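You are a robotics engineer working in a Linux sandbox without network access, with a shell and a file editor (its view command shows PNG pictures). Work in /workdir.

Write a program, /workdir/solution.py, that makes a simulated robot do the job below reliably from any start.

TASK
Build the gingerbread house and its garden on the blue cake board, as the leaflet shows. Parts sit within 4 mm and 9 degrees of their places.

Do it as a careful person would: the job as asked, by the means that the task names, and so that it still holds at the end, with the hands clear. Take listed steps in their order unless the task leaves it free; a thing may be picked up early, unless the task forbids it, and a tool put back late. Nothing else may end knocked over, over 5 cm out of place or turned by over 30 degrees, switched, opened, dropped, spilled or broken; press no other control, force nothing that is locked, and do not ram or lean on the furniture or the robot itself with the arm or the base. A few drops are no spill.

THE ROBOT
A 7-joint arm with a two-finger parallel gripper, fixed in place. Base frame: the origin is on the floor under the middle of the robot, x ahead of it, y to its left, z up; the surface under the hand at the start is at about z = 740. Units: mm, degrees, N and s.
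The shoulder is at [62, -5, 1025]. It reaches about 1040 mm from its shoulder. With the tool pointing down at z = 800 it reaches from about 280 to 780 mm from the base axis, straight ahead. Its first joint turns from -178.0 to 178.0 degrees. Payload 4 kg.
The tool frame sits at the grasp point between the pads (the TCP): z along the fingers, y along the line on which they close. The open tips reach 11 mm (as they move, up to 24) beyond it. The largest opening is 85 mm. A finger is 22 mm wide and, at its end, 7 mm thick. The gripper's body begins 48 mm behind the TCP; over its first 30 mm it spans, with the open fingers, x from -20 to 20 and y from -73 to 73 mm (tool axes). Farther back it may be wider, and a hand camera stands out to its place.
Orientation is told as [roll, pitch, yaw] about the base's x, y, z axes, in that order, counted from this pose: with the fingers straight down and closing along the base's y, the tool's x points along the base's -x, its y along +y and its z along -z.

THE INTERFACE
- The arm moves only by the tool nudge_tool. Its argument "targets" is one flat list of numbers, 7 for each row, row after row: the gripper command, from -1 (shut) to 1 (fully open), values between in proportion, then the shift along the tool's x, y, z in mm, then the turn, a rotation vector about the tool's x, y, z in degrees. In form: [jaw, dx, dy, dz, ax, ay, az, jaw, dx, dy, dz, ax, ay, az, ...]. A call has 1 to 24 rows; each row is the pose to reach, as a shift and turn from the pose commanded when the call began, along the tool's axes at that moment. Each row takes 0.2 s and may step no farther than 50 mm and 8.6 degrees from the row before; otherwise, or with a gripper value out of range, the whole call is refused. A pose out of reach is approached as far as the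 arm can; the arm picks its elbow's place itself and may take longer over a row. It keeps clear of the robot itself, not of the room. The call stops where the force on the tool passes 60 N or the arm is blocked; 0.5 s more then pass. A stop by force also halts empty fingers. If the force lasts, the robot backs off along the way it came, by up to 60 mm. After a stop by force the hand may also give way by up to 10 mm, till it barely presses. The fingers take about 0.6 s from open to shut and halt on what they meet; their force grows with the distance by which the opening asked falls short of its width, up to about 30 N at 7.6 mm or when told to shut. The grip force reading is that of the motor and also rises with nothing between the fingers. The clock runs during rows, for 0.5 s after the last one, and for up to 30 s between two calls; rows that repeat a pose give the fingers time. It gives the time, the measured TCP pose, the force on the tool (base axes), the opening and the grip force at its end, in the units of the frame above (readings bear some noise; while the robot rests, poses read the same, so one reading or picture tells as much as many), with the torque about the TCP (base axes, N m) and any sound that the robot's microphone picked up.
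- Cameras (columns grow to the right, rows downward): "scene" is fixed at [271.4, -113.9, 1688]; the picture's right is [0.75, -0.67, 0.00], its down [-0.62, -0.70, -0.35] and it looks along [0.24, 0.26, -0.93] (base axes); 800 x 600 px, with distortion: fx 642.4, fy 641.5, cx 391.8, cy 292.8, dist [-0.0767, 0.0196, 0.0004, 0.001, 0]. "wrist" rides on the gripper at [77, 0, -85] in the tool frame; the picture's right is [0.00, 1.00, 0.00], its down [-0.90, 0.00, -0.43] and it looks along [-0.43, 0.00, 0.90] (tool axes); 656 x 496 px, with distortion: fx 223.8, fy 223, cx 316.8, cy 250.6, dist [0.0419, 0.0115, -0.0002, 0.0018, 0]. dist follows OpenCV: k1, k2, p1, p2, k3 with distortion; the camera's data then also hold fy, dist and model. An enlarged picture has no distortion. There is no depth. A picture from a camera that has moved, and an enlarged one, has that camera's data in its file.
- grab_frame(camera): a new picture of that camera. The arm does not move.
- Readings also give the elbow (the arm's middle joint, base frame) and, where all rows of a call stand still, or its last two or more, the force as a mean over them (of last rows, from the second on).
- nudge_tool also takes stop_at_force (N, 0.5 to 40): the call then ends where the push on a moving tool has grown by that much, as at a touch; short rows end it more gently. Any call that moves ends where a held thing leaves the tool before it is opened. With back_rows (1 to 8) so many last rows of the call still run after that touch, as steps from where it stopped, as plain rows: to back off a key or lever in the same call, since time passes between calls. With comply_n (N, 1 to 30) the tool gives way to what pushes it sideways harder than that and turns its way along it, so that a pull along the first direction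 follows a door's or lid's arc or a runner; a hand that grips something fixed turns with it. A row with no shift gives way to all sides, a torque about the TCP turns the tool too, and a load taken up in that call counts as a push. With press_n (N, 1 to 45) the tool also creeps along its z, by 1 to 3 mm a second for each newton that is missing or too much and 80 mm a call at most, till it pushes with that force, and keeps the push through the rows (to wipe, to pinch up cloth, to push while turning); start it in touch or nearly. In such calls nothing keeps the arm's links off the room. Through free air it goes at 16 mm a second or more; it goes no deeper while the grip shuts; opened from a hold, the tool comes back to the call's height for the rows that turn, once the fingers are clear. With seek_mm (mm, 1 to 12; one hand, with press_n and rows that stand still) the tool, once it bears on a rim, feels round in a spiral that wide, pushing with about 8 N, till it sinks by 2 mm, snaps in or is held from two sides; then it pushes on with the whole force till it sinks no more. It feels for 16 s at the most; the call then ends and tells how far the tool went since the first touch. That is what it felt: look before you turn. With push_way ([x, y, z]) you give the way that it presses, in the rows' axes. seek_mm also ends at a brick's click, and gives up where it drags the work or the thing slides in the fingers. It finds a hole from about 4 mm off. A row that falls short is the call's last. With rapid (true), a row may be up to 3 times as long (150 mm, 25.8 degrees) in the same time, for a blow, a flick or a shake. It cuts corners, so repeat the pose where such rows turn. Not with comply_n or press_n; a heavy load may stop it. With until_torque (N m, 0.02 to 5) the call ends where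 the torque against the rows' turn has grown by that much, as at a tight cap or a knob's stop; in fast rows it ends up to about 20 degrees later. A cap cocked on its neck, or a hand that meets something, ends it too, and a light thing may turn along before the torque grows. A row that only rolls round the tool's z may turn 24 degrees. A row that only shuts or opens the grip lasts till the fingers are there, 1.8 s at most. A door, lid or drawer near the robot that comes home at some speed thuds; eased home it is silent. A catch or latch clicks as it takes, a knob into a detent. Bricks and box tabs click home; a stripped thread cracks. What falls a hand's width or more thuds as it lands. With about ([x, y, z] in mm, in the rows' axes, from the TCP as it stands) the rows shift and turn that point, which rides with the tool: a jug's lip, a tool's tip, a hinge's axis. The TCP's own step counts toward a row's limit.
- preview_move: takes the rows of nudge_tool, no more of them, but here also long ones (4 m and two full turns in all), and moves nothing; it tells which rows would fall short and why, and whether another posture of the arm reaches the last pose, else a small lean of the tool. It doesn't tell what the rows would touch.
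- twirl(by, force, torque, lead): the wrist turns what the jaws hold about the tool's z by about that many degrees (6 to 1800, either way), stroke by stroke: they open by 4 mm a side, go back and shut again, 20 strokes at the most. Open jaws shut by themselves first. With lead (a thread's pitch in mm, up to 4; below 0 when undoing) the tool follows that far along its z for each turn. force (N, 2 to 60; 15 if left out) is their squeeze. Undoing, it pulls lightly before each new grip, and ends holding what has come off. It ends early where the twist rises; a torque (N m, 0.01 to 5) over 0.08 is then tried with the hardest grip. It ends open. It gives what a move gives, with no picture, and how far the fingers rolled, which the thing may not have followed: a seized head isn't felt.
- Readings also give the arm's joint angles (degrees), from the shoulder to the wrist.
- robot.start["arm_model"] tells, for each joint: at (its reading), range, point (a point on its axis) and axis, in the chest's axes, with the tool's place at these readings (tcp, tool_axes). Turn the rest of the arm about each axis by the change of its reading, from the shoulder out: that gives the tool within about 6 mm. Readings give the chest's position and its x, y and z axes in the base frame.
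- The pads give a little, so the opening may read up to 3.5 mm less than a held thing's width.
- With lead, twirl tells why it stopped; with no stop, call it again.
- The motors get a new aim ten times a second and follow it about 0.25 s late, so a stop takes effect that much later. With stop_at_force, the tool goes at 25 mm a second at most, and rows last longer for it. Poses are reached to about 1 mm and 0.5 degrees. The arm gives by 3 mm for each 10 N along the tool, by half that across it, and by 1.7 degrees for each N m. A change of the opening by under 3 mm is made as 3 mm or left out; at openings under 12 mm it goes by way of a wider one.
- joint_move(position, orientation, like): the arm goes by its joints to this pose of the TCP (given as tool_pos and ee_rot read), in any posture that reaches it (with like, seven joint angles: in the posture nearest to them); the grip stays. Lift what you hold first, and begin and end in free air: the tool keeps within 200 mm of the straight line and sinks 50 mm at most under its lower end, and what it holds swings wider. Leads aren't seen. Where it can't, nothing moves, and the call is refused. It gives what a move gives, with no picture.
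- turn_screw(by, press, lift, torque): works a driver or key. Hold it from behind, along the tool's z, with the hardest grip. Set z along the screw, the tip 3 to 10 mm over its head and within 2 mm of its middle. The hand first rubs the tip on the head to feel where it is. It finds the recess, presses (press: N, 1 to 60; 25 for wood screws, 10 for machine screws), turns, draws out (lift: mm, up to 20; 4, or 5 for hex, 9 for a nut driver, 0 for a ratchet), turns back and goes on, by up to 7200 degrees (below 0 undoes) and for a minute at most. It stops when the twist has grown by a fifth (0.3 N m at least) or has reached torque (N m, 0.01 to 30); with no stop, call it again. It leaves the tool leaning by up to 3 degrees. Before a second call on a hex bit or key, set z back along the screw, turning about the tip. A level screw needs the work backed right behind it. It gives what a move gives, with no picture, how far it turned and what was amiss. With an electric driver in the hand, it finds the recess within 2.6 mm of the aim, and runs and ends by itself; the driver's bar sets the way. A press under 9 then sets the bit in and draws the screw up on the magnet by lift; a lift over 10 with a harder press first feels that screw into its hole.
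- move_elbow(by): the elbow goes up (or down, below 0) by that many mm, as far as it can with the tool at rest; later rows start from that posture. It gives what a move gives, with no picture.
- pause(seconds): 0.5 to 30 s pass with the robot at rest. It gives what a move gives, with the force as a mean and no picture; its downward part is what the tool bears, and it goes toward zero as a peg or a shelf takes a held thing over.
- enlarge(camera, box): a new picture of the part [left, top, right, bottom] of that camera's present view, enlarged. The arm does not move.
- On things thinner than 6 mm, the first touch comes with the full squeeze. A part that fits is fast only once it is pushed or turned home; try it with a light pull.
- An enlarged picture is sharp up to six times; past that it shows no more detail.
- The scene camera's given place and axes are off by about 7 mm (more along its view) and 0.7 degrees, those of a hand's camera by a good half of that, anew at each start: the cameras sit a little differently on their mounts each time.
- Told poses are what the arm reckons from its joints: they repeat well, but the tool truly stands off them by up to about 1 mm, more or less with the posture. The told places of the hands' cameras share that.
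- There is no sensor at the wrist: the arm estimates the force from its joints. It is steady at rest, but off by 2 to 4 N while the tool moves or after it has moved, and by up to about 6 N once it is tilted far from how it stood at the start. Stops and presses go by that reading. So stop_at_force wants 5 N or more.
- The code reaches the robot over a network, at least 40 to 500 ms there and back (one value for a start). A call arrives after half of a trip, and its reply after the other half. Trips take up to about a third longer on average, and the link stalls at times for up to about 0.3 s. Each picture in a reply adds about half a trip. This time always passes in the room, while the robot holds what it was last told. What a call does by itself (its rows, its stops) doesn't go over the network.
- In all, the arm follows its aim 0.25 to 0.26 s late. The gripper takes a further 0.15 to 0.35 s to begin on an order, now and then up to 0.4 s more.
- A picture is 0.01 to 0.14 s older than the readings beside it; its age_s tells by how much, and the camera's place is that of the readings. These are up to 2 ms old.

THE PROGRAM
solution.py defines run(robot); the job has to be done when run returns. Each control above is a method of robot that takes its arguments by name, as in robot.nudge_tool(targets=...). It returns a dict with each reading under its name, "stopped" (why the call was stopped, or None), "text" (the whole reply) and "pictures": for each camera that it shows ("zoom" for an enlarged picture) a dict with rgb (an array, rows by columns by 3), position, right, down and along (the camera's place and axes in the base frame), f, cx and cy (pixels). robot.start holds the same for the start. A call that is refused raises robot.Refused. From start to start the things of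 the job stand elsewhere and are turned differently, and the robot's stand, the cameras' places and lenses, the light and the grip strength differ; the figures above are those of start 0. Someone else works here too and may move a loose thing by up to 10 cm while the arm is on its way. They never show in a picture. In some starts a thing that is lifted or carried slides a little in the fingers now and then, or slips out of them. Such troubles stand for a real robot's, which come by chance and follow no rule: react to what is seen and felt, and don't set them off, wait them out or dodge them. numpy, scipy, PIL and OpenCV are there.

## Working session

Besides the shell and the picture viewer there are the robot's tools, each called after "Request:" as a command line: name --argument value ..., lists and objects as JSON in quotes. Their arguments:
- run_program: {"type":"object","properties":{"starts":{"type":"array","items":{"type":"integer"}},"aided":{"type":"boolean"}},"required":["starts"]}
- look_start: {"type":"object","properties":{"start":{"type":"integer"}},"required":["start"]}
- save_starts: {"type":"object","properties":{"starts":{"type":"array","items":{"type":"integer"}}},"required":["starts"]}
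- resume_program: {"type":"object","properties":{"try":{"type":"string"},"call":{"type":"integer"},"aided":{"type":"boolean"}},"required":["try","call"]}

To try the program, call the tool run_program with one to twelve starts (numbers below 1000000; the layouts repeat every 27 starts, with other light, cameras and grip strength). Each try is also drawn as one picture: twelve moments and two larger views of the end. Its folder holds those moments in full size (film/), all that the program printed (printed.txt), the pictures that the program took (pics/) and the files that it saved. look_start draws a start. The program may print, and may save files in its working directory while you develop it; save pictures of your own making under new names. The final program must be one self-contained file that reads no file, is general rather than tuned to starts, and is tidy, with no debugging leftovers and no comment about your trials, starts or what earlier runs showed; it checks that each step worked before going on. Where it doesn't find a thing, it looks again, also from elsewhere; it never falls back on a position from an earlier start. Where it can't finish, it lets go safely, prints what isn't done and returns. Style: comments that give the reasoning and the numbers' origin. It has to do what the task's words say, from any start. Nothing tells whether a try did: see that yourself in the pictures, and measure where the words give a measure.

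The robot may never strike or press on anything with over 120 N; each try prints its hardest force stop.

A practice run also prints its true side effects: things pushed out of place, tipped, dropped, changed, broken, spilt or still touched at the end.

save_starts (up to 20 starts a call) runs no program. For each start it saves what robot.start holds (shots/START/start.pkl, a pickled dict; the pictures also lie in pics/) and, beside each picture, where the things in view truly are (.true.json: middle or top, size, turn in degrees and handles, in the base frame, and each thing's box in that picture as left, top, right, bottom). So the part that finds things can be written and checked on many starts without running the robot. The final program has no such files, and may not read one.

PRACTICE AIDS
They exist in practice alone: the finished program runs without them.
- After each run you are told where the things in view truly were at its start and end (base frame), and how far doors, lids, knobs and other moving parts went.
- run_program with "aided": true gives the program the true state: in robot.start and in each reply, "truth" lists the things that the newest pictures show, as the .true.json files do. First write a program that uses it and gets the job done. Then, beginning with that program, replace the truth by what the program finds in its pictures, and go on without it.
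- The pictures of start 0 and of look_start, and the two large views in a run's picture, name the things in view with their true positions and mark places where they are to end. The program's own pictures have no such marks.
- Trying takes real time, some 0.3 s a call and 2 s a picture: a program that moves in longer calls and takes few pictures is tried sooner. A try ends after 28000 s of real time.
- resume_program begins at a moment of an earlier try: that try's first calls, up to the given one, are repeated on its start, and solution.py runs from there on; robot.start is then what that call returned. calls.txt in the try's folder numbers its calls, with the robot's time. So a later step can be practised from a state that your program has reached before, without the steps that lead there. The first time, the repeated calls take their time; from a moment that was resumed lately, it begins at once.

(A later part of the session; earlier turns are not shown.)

View /workdir/pics/a.png

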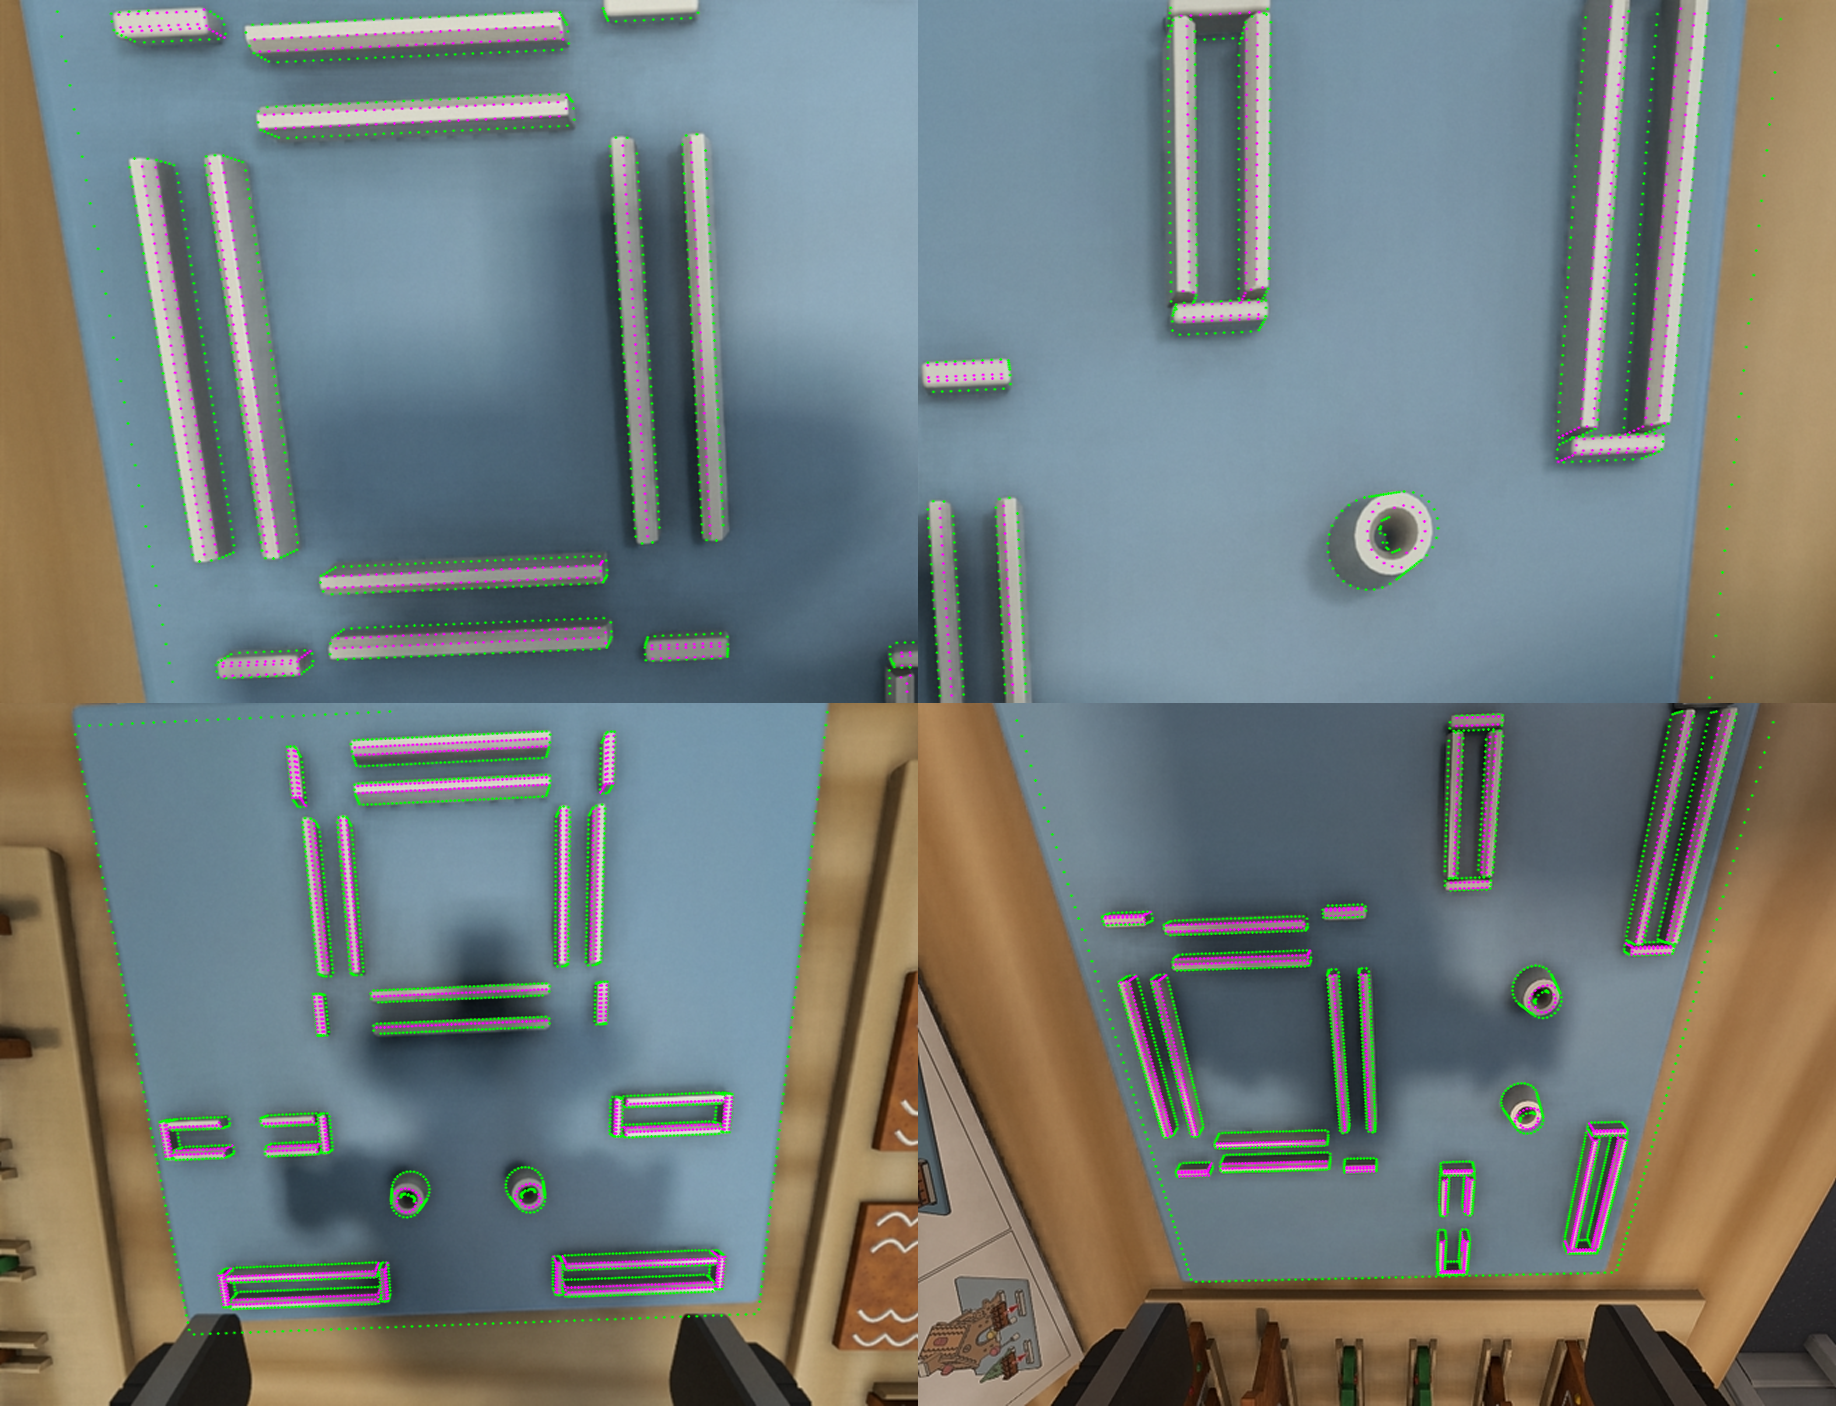

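```bash
cd /workdir && ls -la . dev src && cat src/a_geom.py
```

```text
.:
total 48
drwxr-xr-x  8 agent agent 4096 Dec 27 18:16 .
drwxr-xr-x 22 root  root  4096 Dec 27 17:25 ..
drwxr-xr-x  2 agent agent 4096 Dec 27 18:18 dev
-rw-r--r--  1 agent agent  226 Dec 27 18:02 dump.py
-rw-r--r--  1 agent agent  581 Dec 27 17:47 mosaic.py
drwxr-xr-x  2 agent agent 4096 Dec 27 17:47 pics
drwxr-xr-x 14 agent agent 4096 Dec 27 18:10 runs
drwxr-xr-x 29 agent agent 4096 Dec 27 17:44 shots
-rw-r--r--  1 agent agent 7232 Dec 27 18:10 solution.py
drwxr-xr-x  2 agent agent 4096 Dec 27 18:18 src
drwxr-xr-x  3 agent agent 4096 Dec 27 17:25 start0

dev:
total 32
drwxr-xr-x 2 agent agent 4096 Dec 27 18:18 .
drwxr-xr-x 8 agent agent 4096 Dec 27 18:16 ..
-rw-r--r-- 1 agent agent 2117 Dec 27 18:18 boardfit.py
-rw-r--r-- 1 agent agent 2263 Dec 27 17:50 kin.py
-rw-r--r-- 1 agent agent 1228 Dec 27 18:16 rect.py
-rw-r--r-- 1 agent agent 2250 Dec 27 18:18 tools.py
-rw-r--r-- 1 agent agent 2238 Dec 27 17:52 xbase.py
-rw-r--r-- 1 agent agent 1563 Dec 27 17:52 xtra.py

src:
total 36
drwxr-xr-x 2 agent agent  4096 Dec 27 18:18 .
drwxr-xr-x 8 agent agent  4096 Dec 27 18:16 ..
-rw-r--r-- 1 agent agent 12402 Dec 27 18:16 a_geom.py
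-rw-r--r-- 1 agent agent 10949 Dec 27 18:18 c_vision.py
import itertools
from functools import lru_cache

import cv2
import numpy as np
from scipy.spatial.transform import Rotation

# ------------------------------------------------------------------ poses
# A pose is a 4 x 4 matrix; lengths are in mm and angles in degrees.

X, Y, Z = np.eye(3)


def pose(at=(0, 0, 0), x=0, y=0, z=0):
    """The pose at a point, turned about z, then its own y, then its own x."""
    T = np.eye(4)
    T[:3, :3] = Rotation.from_euler("ZYX", [z, y, x], degrees=True).as_matrix()
    T[:3, 3] = at
    return T


def twist(v):
    """The pose of a shift v[:3] and a rotation vector v[3:]."""
    T = np.eye(4)
    T[:3, :3] = Rotation.from_rotvec(v[3:], degrees=True).as_matrix()
    T[:3, 3] = v[:3]
    return T


def untwist(T):
    return np.r_[T[:3, 3], Rotation.from_matrix(T[:3, :3]).as_rotvec(degrees=True)]


def inv(T):
    return np.linalg.inv(T)


def apply(T, points):
    """Points carried by one pose, or by each of a stack of poses."""
    moved = np.asarray(points, float) @ np.swapaxes(T[..., :3, :3], -1, -2)
    return moved + (T[:3, 3] if T.ndim == 2 else T[..., None, :3, 3])


def shifted(T, by):
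    T = T.copy()
    T[..., :3, 3] += by
    return T


def unit(v):
    return v / np.linalg.norm(v, axis=-1, keepdims=True).clip(1e-9)


def angle(a, b):
    return np.degrees(np.arccos(np.clip(np.sum(unit(a) * unit(b), -1), -1, 1)))


def apart(A, B):
    """The distance and the turn between two poses."""
    v = untwist(inv(A) @ B)
    return np.linalg.norm(v[:3]), np.linalg.norm(v[3:])


def heading(T):
    return np.degrees(np.arctan2(T[1, 0], T[0, 0]))


def between(A, B, share):
    """The pose so far along the straight line and the shortest turn from A to B."""
    return A @ twist(untwist(inv(A) @ B) * share)


# ------------------------------------------------------------------ solids

class Shape:
    """An outline in x-z, drawn out to y = +-half, or spun round z if half is None.

    It gives signed distances (for clearance and for what hides what) and the
    edges that a camera would see (for fitting to pictures).
    """

    def __init__(self, outline, half, colour, at=None):
        P = np.array(outline, float)
        if np.sum(P[:, 0] * np.roll(P[:, 1], -1) - P[:, 1] * np.roll(P[:, 0], -1)) < 0:
            P = P[::-1]
        self.outline, self.half, self.colour = P, half, colour
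        self.T = np.eye(4) if at is None else at
        self.back = inv(self.T)
        (x0, z0), (x1, z1) = P.min(0), P.max(0)
        self.low = np.array([-x1, -x1, z0] if half is None else [x0, -half, z0])
        self.high = np.array([x1, x1 if half is None else half, z1])
        self.corners = apply(self.T, list(itertools.product(*zip(self.low, self.high))))
        self.sides = np.roll(P, -1, 0) - P
        self.normals = unit(self.sides[:, ::-1] * [1, -1])
        self.cell = max(0.2, np.ptp(P, axis=0).max() / 500)
        self._field = None
        self._sample_edges(max(1.5, np.ptp(P, axis=0).max() / 70))

    def _sample_edges(self, step):
        P, N = self.outline, self.normals
        counts = np.maximum(1, np.round(np.linalg.norm(self.sides, axis=1) / step)).astype(int)
        side = np.repeat(np.arange(len(P)), counts)
        share = np.concatenate([(np.arange(n) + 0.5) / n for n in counts])
        self.rim, self.rim_normals = P[side] + self.sides[side] * share[:, None], N[side]
        sharp = np.sum(N * np.roll(N, 1, 0), 1) < 0.9

        def lift(v, y=0.0):
            return np.c_[v[:, 0], np.full(len(v), y), v[:, 1]]

        # Each entry: points, tangents, the normals of the two faces that meet
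        # there, and whether they meet sharply enough to show as a crease.
        edges = []
        if self.half is None:
            for i in np.flatnonzero(sharp & (P[:, 0] > 0.5)):
                n = max(12, int(2 * np.pi * P[i, 0] / step))
                R = Rotation.from_euler("z", np.arange(n)[:, None] * 2 * np.pi / n)
                p, a, b = lift(np.array([P[i], N[i - 1], N[i]]))
                edges.append((R.apply(p), R.apply(Y), R.apply(a), R.apply(b), np.ones(n, bool)))
        else:
            n = len(side)
            for s in (-1, 1):
                edges.append((lift(self.rim, s * self.half), lift(unit(self.sides[side])),
                              lift(N[side]), np.tile(s * Y, (n, 1)), np.ones(n, bool)))
            n = max(2, int(2 * self.half / step))
            for y in ((np.arange(n) + 0.5) / n * 2 - 1) * (self.half - 0.5):
                edges.append((lift(P, y), np.tile(Y, (len(P), 1)), lift(np.roll(N, 1, 0)), lift(N), sharp))
        self.edges = [np.concatenate(c) for c in zip(*edges)]

    def _flat_distance(self, u):
        """Signed distance to the outline, from a raster with a 3 mm margin."""
        origin = self.outline.min(0) - 3
        if self._field is None:
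            outline = self.outline
            if self.half is None:
                outline = np.where((outline[:, :1] < 0.01) & (X[:2] > 0), -10.0, outline)
            w, h = ((np.ptp(self.outline, axis=0) + 6) / self.cell).astype(int) + 1
            mask = np.zeros((h, w), np.uint8)
            cv2.fillPoly(mask, [np.round((outline - origin) / self.cell * 16).astype(np.int32)], 1, shift=4)
            outside, inside = (cv2.distanceTransform(m, cv2.DIST_L2, 5) for m in (1 - mask, mask))
            self._field = (outside - np.maximum(inside - 1, 0)) * self.cell
        g = (u - origin) / self.cell
        k = np.clip(np.round(g), 0, np.array(self._field.shape[::-1]) - 1).astype(int)
        beyond = np.maximum(np.linalg.norm(g - k, axis=-1) - 1, 0) * self.cell
        return self._field[k[..., 1], k[..., 0]] + beyond

    def local_distance(self, p):
        if self.half is None:
            return self._flat_distance(np.stack([np.hypot(p[..., 0], p[..., 1]), p[..., 2]], -1))
        a, b = self._flat_distance(p[..., ::2]), np.abs(p[..., 1]) - self.half
        return np.where((a > 0) & (b > 0), np.hypot(a, b), np.maximum(a, b))

    def hides(self, points, eye, depth):
        """Whether the line from each point to the eye goes over depth into the shape."""
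        p = apply(self.back, points)
        d = apply(self.back, eye) - p
        length = np.linalg.norm(d, axis=1)
        d = d / length[:, None] + 1e-9
        grow = max(0.0, -depth)
        a, b = (self.low - grow - p) / d, (self.high + grow - p) / d
        near, far = np.minimum(a, b).max(1).clip(0.5), np.minimum(np.maximum(a, b).min(1), length)
        hidden = far > near
        i = np.flatnonzero(hidden)
        if len(i):
            n = int(np.clip((far - near)[i].max() / 1.5, 6, 40))
            s = near[i, None] + (far - near)[i, None] * (np.arange(n) + 0.5) / n
            hidden[i] = self.local_distance(p[i, None] + s[..., None] * d[i, None]).min(1) < -depth
        return hidden

    def contour(self, eye):
        """Edge points facing the eye, their outward normals across the line of
        sight, and which of them lie on the silhouette; all in the body's frame."""
        e = apply(self.back, eye)
        p, m, rim = self._straight_edges(e)
        if self.half is None:
            q, n = self._round_edges(e)
            p, m, rim = np.r_[p, q], np.r_[m, n], np.r_[rim, np.ones(len(q), bool)]
        return apply(self.T, p), m @ self.T[:3, :3].T, rim

    def _straight_edges(self, e):
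        if not self.edges:
            return np.zeros((0, 3)), np.zeros((0, 3)), np.zeros(0, bool)
        p, t, a, b, sharp = self.edges
        ray = unit(e - p)
        fa, fb = np.sum(a * ray, 1), np.sum(b * ray, 1)
        rim = fa * fb < 0
        m = np.cross(t, ray)
        # A crease beside a face seen at a grazing angle can't be told from the
        # silhouette next to it, and an edge seen end on has no direction.
        keep = (rim | (sharp & (np.minimum(fa, fb) > 0.12))) & (np.linalg.norm(m, axis=1) > 0.2)
        m = unit(m) * np.where(np.sum(m * (a + b), 1) < 0, -1, 1)[:, None]
        return p[keep], m[keep], rim[keep]

    def _round_edges(self, e):
        (r, z), (nr, nz) = self.rim.T, self.rim_normals.T
        c = (nr * r - nz * (e[2] - z)) / (nr * np.hypot(e[0], e[1]) + 1e-9)
        ok = (np.abs(c) < 1) & (r > 0.3)
        turn = np.arctan2(e[1], e[0]) + np.r_[np.arccos(c[ok]), -np.arccos(c[ok])]
        r, z, nr, nz = (np.tile(v[ok], 2) for v in (r, z, nr, nz))
        return (np.c_[r * np.cos(turn), r * np.sin(turn), z],
                np.c_[nr * np.cos(turn), nr * np.sin(turn), nz])

    def skin(self, step):
        """Points all over the surface, about step apart, in the body's frame."""
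        rim = np.concatenate([p + np.arange(0, 1, 1 / np.ceil(np.linalg.norm(d) / step + 1e-9))[:, None] * d
                              for p, d in zip(self.outline, self.sides)])
        rim = rim[np.sort(np.unique(np.round(rim / step * 2), axis=0, return_index=True)[1])]
        if self.half is None:
            points = [(r * np.cos(a), r * np.sin(a), z) for r, z in rim
                      for a in np.linspace(0, 2 * np.pi, int(2 * np.pi * r / step) + 3, endpoint=False)]
        else:
            ys = np.linspace(-self.half, self.half, int(2 * self.half / step) + 2)
            grid = np.mgrid[self.low[0] + step / 2:self.high[0]:step, self.low[2] + step / 2:self.high[2]:step]
            grid = grid.reshape(2, -1).T
            face = grid[self._flat_distance(grid) < -step / 3]
            points = [(x, y, z) for x, z in rim for y in ys] + [(x, y, z) for x, z in face for y in ys[[0, -1]]]
        return apply(self.T, points)


class Ball(Shape):
    def __init__(self, radius, colour, at=None):
        super().__init__(arc((0, 0), radius, -90, 90, 16), None, colour, at)
        self.radius, self.edges = radius, []

    def _round_edges(self, e):
        way, lean = unit(e), self.radius / np.linalg.norm(e)
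        u = unit(np.cross(way, [0.3, 0.5, 0.8]))
        a = np.linspace(0, 2 * np.pi, 48, endpoint=False)[:, None]
        n = lean * way + np.sqrt(1 - lean ** 2) * (np.cos(a) * u + np.sin(a) * np.cross(way, u))
        return self.radius * n, n


def arc(centre, radius, start, end, n):
    a = np.radians(np.linspace(start, end, n + 1))
    return list(np.array(centre) + radius * np.c_[np.cos(a), np.sin(a)])


def mirrored(right):
    """A whole outline from its right half, given from the bottom to the top."""
    return [tuple(p) for p in right] + [(-x, z) for x, z in right[::-1] if x > 1e-6]


def block(x0, x1, y0, y1, z0, z1, colour):
    return Shape([(x0, z0), (x1, z0), (x1, z1), (x0, z1)], (y1 - y0) / 2, colour, pose((0, (y0 + y1) / 2, 0)))


class Solid:
    """A rigid set of shapes."""

    def __init__(self, shapes):
        self.shapes = shapes
        corners = np.concatenate([s.corners for s in shapes])
        self.low, self.high = corners.min(0), corners.max(0)
        self.middle = (self.low + self.high) / 2
        self.radius = np.linalg.norm(self.high - self.middle)

    def distance(self, points, cap):
        """Signed distance of points in the solid's frame, or cap where it is more."""
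        d = np.full(points.shape[:-1], float(cap))
        near = np.all((points > self.low - cap) & (points < self.high + cap), -1)
        if near.any():
            p = points[near]
            best = np.full(len(p), float(cap))
            for s in self.shapes:
                i = np.all((p > s.corners.min(0) - cap) & (p < s.corners.max(0) + cap), 1)
                if i.any():
                    best[i] = np.minimum(best[i], s.local_distance(apply(s.back, p[i])))
            d[near] = best
        return d

    def hides(self, points, eye, depth):
        way = unit(eye - points)
        along = np.sum((self.middle - points) * way, 1).clip(0)
        miss = np.linalg.norm(points + way * along[:, None] - self.middle, axis=1)
        i = np.flatnonzero(miss < self.radius + max(0, -depth))
        hidden = np.zeros(len(points), bool)
        for s in self.shapes if len(i) else []:
            hidden[i] |= s.hides(points[i], eye, depth)
        return hidden

    @lru_cache(maxsize=None)
    def skin(self, step):
        """Surface points and their colours."""
        sets = [s.skin(step) for s in self.shapes]
        points = np.concatenate(sets)
        colours = np.concatenate([np.full(len(p), s.colour) for p, s in zip(sets, self.shapes)])
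        outer = self.distance(points, 1) > -0.8
        return points[outer], colours[outer]
```

```bash
cd /workdir && cat src/c_vision.py && cat dev/boardfit.py dev/tools.py
```

```text
from a_geom import *  # DEV

# ------------------------------------------------------------------ pictures

# Colours as ranges of u = log(red / green) and v = log(green / blue), which
# hardly change with shade. They hold once the camera's cast is taken out.
COLOURS = {
    "ginger": ((0.38, 0.90), (0.33, 3.0)),
    "green": ((-3.0, -0.20), (0.28, 3.0)),
    "blue": ((-0.50, -0.09), (-0.35, 0.0)),
    "white": ((-0.09, 0.13), (-0.10, 0.22)),
    "wood": ((0.10, 0.37), (0.19, 0.75)),
    "red": ((0.85, 3.0), (-0.60, 0.45)),
    "yellow": ((0.05, 0.45), (0.90, 5.0)),
}
BLUE_CHROMA = np.array([-0.20, -0.125])   # the board under neutral light


def within(value, low, high, soft=0.04):
    return np.clip(np.minimum(value - low, high - value) / (2 * soft) + 0.5, 0, 1)


def sample(image, uv):
    """The image at these pixel places, 0 outside it."""
    flat = uv.reshape(-1, 2).astype(np.float32)
    padded = np.zeros((-(-max(len(flat), 1) // 1024) * 1024, 2), np.float32)
    padded[:len(flat)] = flat
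    out = cv2.remap(image, padded.reshape(-1, 1024, 2), None, cv2.INTER_LINEAR)
    return out.reshape(-1, *image.shape[2:])[:len(flat)].reshape(uv.shape[:-1] + image.shape[2:])


def camera_pose(picture):
    T = np.eye(4)
    T[:3, :3] = Rotation.from_matrix(np.c_[picture["right"], picture["down"], picture["along"]]).as_matrix()
    T[:3, 3] = picture["position"]
    return T


class View:
    """An undistorted picture and the pose it was taken from.

    screens are the (solid, pose) pairs of the robot that may stand in its way;
    wobble is how far (mm) it may be shifted against other views.
    """

    def __init__(self, picture, T, cast=(0, 0), screens=(), wobble=0.3):
        self.rgb, self.f = picture["rgb"], picture["f"]
        self.centre = np.array([picture["cx"], picture["cy"]])
        self.size = np.array(self.rgb.shape[1::-1])
        self.T, self.cast, self.screens, self.wobble = T, cast, list(screens), wobble
        self._cache = {}

    @property
    def eye(self):
        return self.T[:3, 3]

    def project(self, points):
        p = (points - self.eye) @ self.T[:3, :3]
        return self.f * p[..., :2] / p[..., 2:].clip(1) + self.centre

    def ray(self, uv):
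        d = (np.asarray(uv) - self.centre) / self.f
        return np.concatenate([d, np.ones_like(d[..., :1])], -1) @ self.T[:3, :3].T

    def on_level(self, uv, z):
        ray = self.ray(uv)
        return self.eye + ray * (z - self.eye[2]) / ray[..., 2:]

    def scale(self, points):
        """Pixels per mm at these points."""
        return self.f / ((points - self.eye) @ self.T[:3, 2]).clip(1)

    def frames(self, points, margin=3):
        uv = self.project(points)
        return np.all((uv > margin) & (uv < self.size - 1 - margin), -1)

    def sees(self, points, others=()):
        """Which points are in the picture with neither the robot nor others before them."""
        seen = self.frames(points)
        for things, depth in ((self.screens, -1.0), (others, 0.3)):
            for solid, T in things:
                i = np.flatnonzero(seen)
                if len(i):
                    back = inv(T)
                    seen[i] = ~solid.hides(apply(back, points[i]), apply(back, self.eye), depth)
        return seen

    def _kept(self, key, make):
        if key not in self._cache:
            self._cache[key] = make()
        return self._cache[key]

    def smooth(self, blur):
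        return self._kept(blur, lambda: cv2.GaussianBlur(self.rgb.astype(np.float32), (0, 0), blur))

    def chroma(self):
        def make():
            log = np.log(self.smooth(1.0) + 6)
            return log[..., :2] - log[..., 1:] - np.float32(self.cast)
        return self._kept("chroma", make)

    def colour(self, name, blur=0):
        """How much each pixel is of this colour, 0 to 1."""
        def make():
            if blur:
                return cv2.GaussianBlur(self.colour(name), (0, 0), blur)
            (u, v), uv = COLOURS[name], self.chroma()
            share = within(uv[..., 0], *u) * within(uv[..., 1], *v)
            # The black fingers are as colourless as icing.
            return share * within(self.smooth(1.0)[..., 1], 50, 999, 15) if name == "white" else share
        return self._kept((name, blur), make)

    def forget(self):
        self._cache = {}


# ------------------------------------------------------------------ fitting a solid to pictures

class Edges:
    """The edges of a solid that a view should show, in the solid's frame."""

    def __init__(self, solid, T, view, others):
        eye = apply(inv(T), view.eye)
        found = [(s.colour, *s.contour(eye)) for s in solid.shapes if s.colour in COLOURS]
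        colour = np.concatenate([np.full(len(p), c) for c, p, _, _ in found])
        p, m, rim = (np.concatenate(c) for c in list(zip(*found))[1:])
        # Both sides of an edge have to be in sight for it to be measured.
        seen = view.sees(apply(T, p + 0.15 * m), [(solid, T), *others])
        for side in (-0.8, 0.8):
            seen[seen] = view.sees(apply(T, p + side * m)[seen], others)
        self.view, self.colour, self.p, self.m, self.rim = view, colour[seen], p[seen], m[seen], rim[seen]

    def measure(self, T, reach):
        """Scan across each edge and score every place where the picture has one."""
        view, n = self.view, len(self.p)
        p, m = apply(T, self.p), self.m @ T[:3, :3].T
        self.pixel = 1 / view.scale(p)
        step = np.maximum(reach / 9, 0.8 * self.pixel)
        blur = float(np.clip(2 ** np.round(np.log2(np.median(step / self.pixel) * 0.7)), 0.5, 4))
        taps = np.arange(-13, 14)
        line = p[:, None] + (step[:, None] * taps)[..., None] * m[:, None]
        along = np.cross(m, unit(p - view.eye)) * np.maximum(self.pixel * 1.5, 0.35)[:, None]
        uv = np.stack([view.project(line + k * along[:, None]) for k in (-1, 0, 1)])
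        rgb = sample(view.smooth(blur), uv).mean(0)
        inside = np.zeros((n, len(taps)), np.float32)
        for name in set(self.colour):
            i = self.colour == name
            inside[i] = sample(view.colour(name), uv[:, i]).mean(0)
        # A change of hue counts for more than one of brightness, which shadows also give.
        change = rgb[:, 2:] - rgb[:, :-2]
        level = rgb[:, 2:] + rgb[:, :-2] + 30
        relative = 2 * change / level
        contrast = np.abs(relative.mean(2)) + 3 * relative.std(2)
        strength = np.linalg.norm(change, axis=2) + 3 * (relative.std(2) * level.mean(2))
        a, b, c = strength[:, 1:-3], strength[:, 2:-2], strength[:, 3:-1]
        peak = (b >= a) & (b > c) & view.frames(line, 1)[:, 3:-3]
        self.places = step[:, None] * (taps[3:-3] + (0.5 * (a - c) / (a - 2 * b + c - 1e-6)).clip(-0.5, 0.5))
        before = np.maximum(inside[:, :-6], inside[:, 1:-5])
        after = np.minimum(inside[:, 6:], inside[:, 5:-1])
        fitting = np.where(self.rim[:, None], (0.05 + before) * (1 - 0.65 * after), 0.4 * before * after)
        self.scores = peak * fitting * np.clip((contrast[:, 2:-2] - 0.03) / 0.15, 0, 1)

    def match(self, moved, spread):
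        """For edges moved so far since the scan: the gap to the likeliest place, and its score."""
        gaps = self.places - moved[:, None]
        spread = np.maximum(spread, self.pixel)[:, None]
        best = np.argmax(self.scores / (1 + (gaps / spread) ** 2) ** 2, 1)
        rows = np.arange(len(best))
        return gaps[rows, best], self.scores[rows, best]


class Fit:
    """A pose found in pictures. quality is the share of the silhouette that lies on
    edges of the right colour, count the number of edge points looked at, doubt the
    standard error along each axis, and mount the correction of the camera's pose."""

    def __init__(self, T, quality=0.0, count=0, doubt=None, mount=None):
        self.T, self.quality, self.count, self.doubt, self.mount = T, quality, count, doubt, mount


def levers(T, p, m):
    """How a small shift and turn in the frame T move the points p along m."""
    p, m = apply(inv(T), p), m @ T[:3, :3]
    return np.c_[m, np.radians(np.cross(p, m))]


def fit(solid, T, views, freedom, others=(), reach=4.0, pivot=None, mount=None):
    """Move a solid from T until its edges lie on those in the views.

    freedom gives how far it may be expected to shift and turn along the axes of
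    pivot (by default its own). With mount, the same for the camera on its mount,
    which is then solved for as well. The scans narrow from reach to 0.8 mm.
    """
    grip = np.eye(4) if pivot is None else inv(T) @ pivot
    first = T @ grip
    spreads = [freedom, np.full(6, 1e-4) if mount is None else mount]
    spreads += [np.full(3, v.wobble if len(views) > 1 else 1e-4) for v in views]
    stiffness = 1 / np.concatenate(spreads).astype(float) ** 2
    state = np.zeros(len(stiffness))
    reaches = [reach * 0.55 ** k for k in range(8) if reach * 0.55 ** k > 1.0] + [0.8, 0.8]
    edges = []
    for k, span in enumerate(reaches):
        # A camera that is off by a pose sees what a true one would of a solid moved the other way.
        seen = [v.T @ inv(shifted(twist(state[6:12]), state[12 + 3 * i:15 + 3 * i])) @ inv(v.T) @ T
                for i, v in enumerate(views)]
        if k in (0, len(reaches) - 3):
            edges = [Edges(solid, S, v, [(o, S @ inv(T) @ P) for o, P in others]) for S, v in zip(seen, views)]
        used = []
        for i, (e, S) in enumerate(zip(edges, seen)):
            if len(e.p) > 3:
                e.measure(S, span)
                p, m = apply(S, e.p), e.m @ S[:3, :3].T
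                J = np.zeros((len(p), len(state)))
                J[:, :6], J[:, 6:12] = levers(S @ grip, p, m), -levers(e.view.T, p, m)
                J[:, 12 + 3 * i:15 + 3 * i] = J[:, 6:9]
                used.append((e, J))
        if not used:
            return Fit(T)
        step = np.zeros(len(state))
        for spread in span * np.array([0.8, 0.55, 0.4, 0.3]):
            H, g = np.diag(stiffness), -stiffness * state
            for e, J in used:
                gap, score = e.match(J @ step, spread)
                # Neighbouring points share their errors, hence the floor of 0.4 mm.
                noise = 0.4 ** 2 + (1.5 * e.pixel) ** 2 + (0.5 * spread) ** 2
                w = score / noise / (1 + (gap / np.maximum(spread, e.pixel)) ** 2) ** 2
                H, g = H + (J.T * w) @ J, g + (J.T * w) @ (gap + J @ step)
            step = np.linalg.solve(H, g)
        T = T @ grip @ twist(step[:6]) @ inv(grip)
        state = state + step
        state[:6] = untwist(inv(first) @ T @ grip)
    hits = []
    for e, J in used:
        gap, score = e.match(J @ step, 0.3)
        hits.append(((np.abs(gap) < np.maximum(0.5, 1.2 * e.pixel)) & (score > 0.12))[e.rim])
    hits = np.concatenate(hits)
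    return Fit(T, hits.mean() if len(hits) else 0.0, len(hits), np.sqrt(np.diag(np.linalg.inv(H))[:6]),
               twist(state[6:12]))
from tools import *
P=dict(W=130,D=117.5,t=6,gi=4.3,go=8,h=9,cw=1.5,ch=2,hy=60,gy=39.5,gl=34,gs=52.3,sw=3.5,sl=7.7,sh=9,sx=45,slen=26,tx=-90,ty=-25.5,tl=28.5,tg=8,ts=30.5,fx=84,fy=-25,fl=19.5,fs=21,nx=73.5,ny=-94,nl=32.5,ns=34,kx=24.5,ky=-54,kh=22,kr0=7.8,kr1=6.6,kr2=4.2)
def make(P):
    globals().update(P)
    S=[block(-W,W,-D,D,-t,0,'blue')]
    def rails(at,half):
        for s in (90,-90): S.append(Shape([(gi,0),(go,0),(go,h),(gi+cw,h),(gi,h-ch)],half,'white',at@pose(z=s)))
    def stops(at,x):
        for s in (0,180): S.append(Shape([(x,0),(x+sw,0),(x+sw,sh-.5),(x+sw-.5,sh),(x+.5,sh),(x,sh-.5)],sl,'white',at@pose(z=s)))
    for s in (-1,1):
        a=pose((0,hy+s*gy,0)); rails(a,gl); stops(a,gs); rails(pose((s*sx,hy,0),z=90),slen)
        a=pose((s*nx,ny,0)); rails(a,nl); stops(a,ns); rails(pose((tx+s*(tl+tg)/2,ty,0)),(tl-tg)/2)
        S.append(Shape([(2.8,0),(kr0,0),(kr1,kh),(kr2,kh),(2.8,kh-4)],None,'white',pose((s*kx,ky,0))))
    stops(pose((tx,ty,0)),ts); a=pose((fx,fy,0)); rails(a,fl); stops(a,fs)
    return Solid(S)
if __name__=='__main__':
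  sets=[]
  for run,T in (('006_start6',pose((578,207,746),z=-88)),('007_start16',pose((537,121,746),z=-88))):
    L=[e for e in pickle.load(open(f'runs/{run}/log.pkl','rb')) if e['tag']=='board' and e['cam']=='wrist']
    sets.append([T,[View(e['pic'],camera_pose(e['pic'])) for e in L]])
  for it in range(6):
    S=make(P); cases=[]
    for st in sets:
        T,V=st; t0=time.time(); f=fit(S,T,V,[5,5,3,.05,.05,3],reach=8 if it==0 else 2,mount=[4,4,4,.5,.5,.5]); st[0]=f.T
        print(round(time.time()-t0,1),np.round(untwist(f.T),2),np.round(untwist(f.mount),2),round(f.quality,2))
        for v in V:
            v.T=v.T@f.mount; g=fit(S,f.T,[v],[1,1,1,.2,.2,.2],reach=1.5); cases.append((g.T,v,[],[.5,.5,.5,.1,.1,.1]))
            if it==5: print('   ',np.round(untwist(inv(f.T)@g.T),2),round(g.quality,2))
    P,sd=refine(make,P,[k for k in P if k not in('W','D')],cases,reach=2.5 if it<2 else 1)
  print({k:round(float(v),2) for k,v in P.items()})
  tile([draw(cases[i][1],[(S,cases[i][0])],k=1.4) for i in (2,3,7,21)],2,'pics/a.png')
import sys,pickle,cv2,numpy as np,time
sys.path.insert(0,'/workdir/src'); sys.path.insert(0,'/workdir/dev')
from c_vision import *
from rect import rect
def draw(view,items,others=(),k=1,im=None,col=(0,255,0)):
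    if im is None: im=cv2.resize(np.ascontiguousarray(view.rgb[...,::-1]),None,fx=k,fy=k,interpolation=cv2.INTER_CUBIC)
    for j,(s,T) in enumerate(items):
        e=Edges(s,T,view,[x for i,x in enumerate(items) if i!=j]+list(others))
        for uv,r in zip((view.project(apply(T,e.p))+.5)*k-.5,e.rim): cv2.circle(im,tuple(np.round(uv*8).astype(int)),6,col if r else (255,0,255),-1,cv2.LINE_AA,3)
    return im
def tile(ims,cols,path,w=None):
    H=max(i.shape[0] for i in ims); W=max(i.shape[1] for i in ims)
    ims=[cv2.copyMakeBorder(i,0,H-i.shape[0],0,W-i.shape[1],0) for i in ims]
    while len(ims)%cols: ims.append(ims[0]*0)
    o=np.vstack([np.hstack(ims[i:i+cols]) for i in range(0,len(ims),cols)])
    if w: o=cv2.resize(o,None,fx=w/o.shape[1],fy=w/o.shape[1],interpolation=cv2.INTER_AREA)
    cv2.imwrite(path,o)
def refine(make,P,keys,cases,reach=1.0,prior=1.0):
    """cases: list of (T, view, others). One Gauss-Newton step over model parameters with each view's pose free (weakly)."""
    S=make(P); H=np.eye(len(keys))/prior**2; g=np.zeros(len(keys))
    Ss=[make({**P,k:P[k]+.02}) for k in keys]
    for T,v,others,free in cases:
        e=Edges(S,T,v,others)
        if len(e.p)<5: continue
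        e.measure(T,reach); gap,sc=e.match(np.zeros(len(e.p)),reach*.4); eye=apply(inv(T),v.eye)
        from scipy.spatial import cKDTree
        J=[]
        for s2 in Ss:
            c=[s.contour(eye) for s in s2.shapes]; p2=np.concatenate([a[0] for a in c]); m2=np.concatenate([a[1] for a in c])
            d,i=cKDTree(np.c_[p2,m2*3]).query(np.c_[e.p,e.m*3]); j=np.sum((p2[i]-e.p)*e.m,1)/.02; j[(d>1.2)|(abs(j)>2.5)]=0; J.append(j)
        J=np.array(J).T; K=levers(np.eye(4),e.p,e.m); w=sc/(.2**2+e.pixel**2)/(1+(gap/(reach*.4))**2)**2
        A=(K.T*w)@K+np.diag(1/np.array(free)**2); B=(J.T*w)@K
        H+=(J.T*w)@J-B@np.linalg.solve(A,B.T); g+=(J.T*w)@gap-B@np.linalg.solve(A,(K.T*w)@gap)
    d=np.linalg.solve(H,g); return {**P,**{k:P[k]+x for k,x in zip(keys,d)}},dict(zip(keys,np.sqrt(np.diag(np.linalg.inv(H)))))
```

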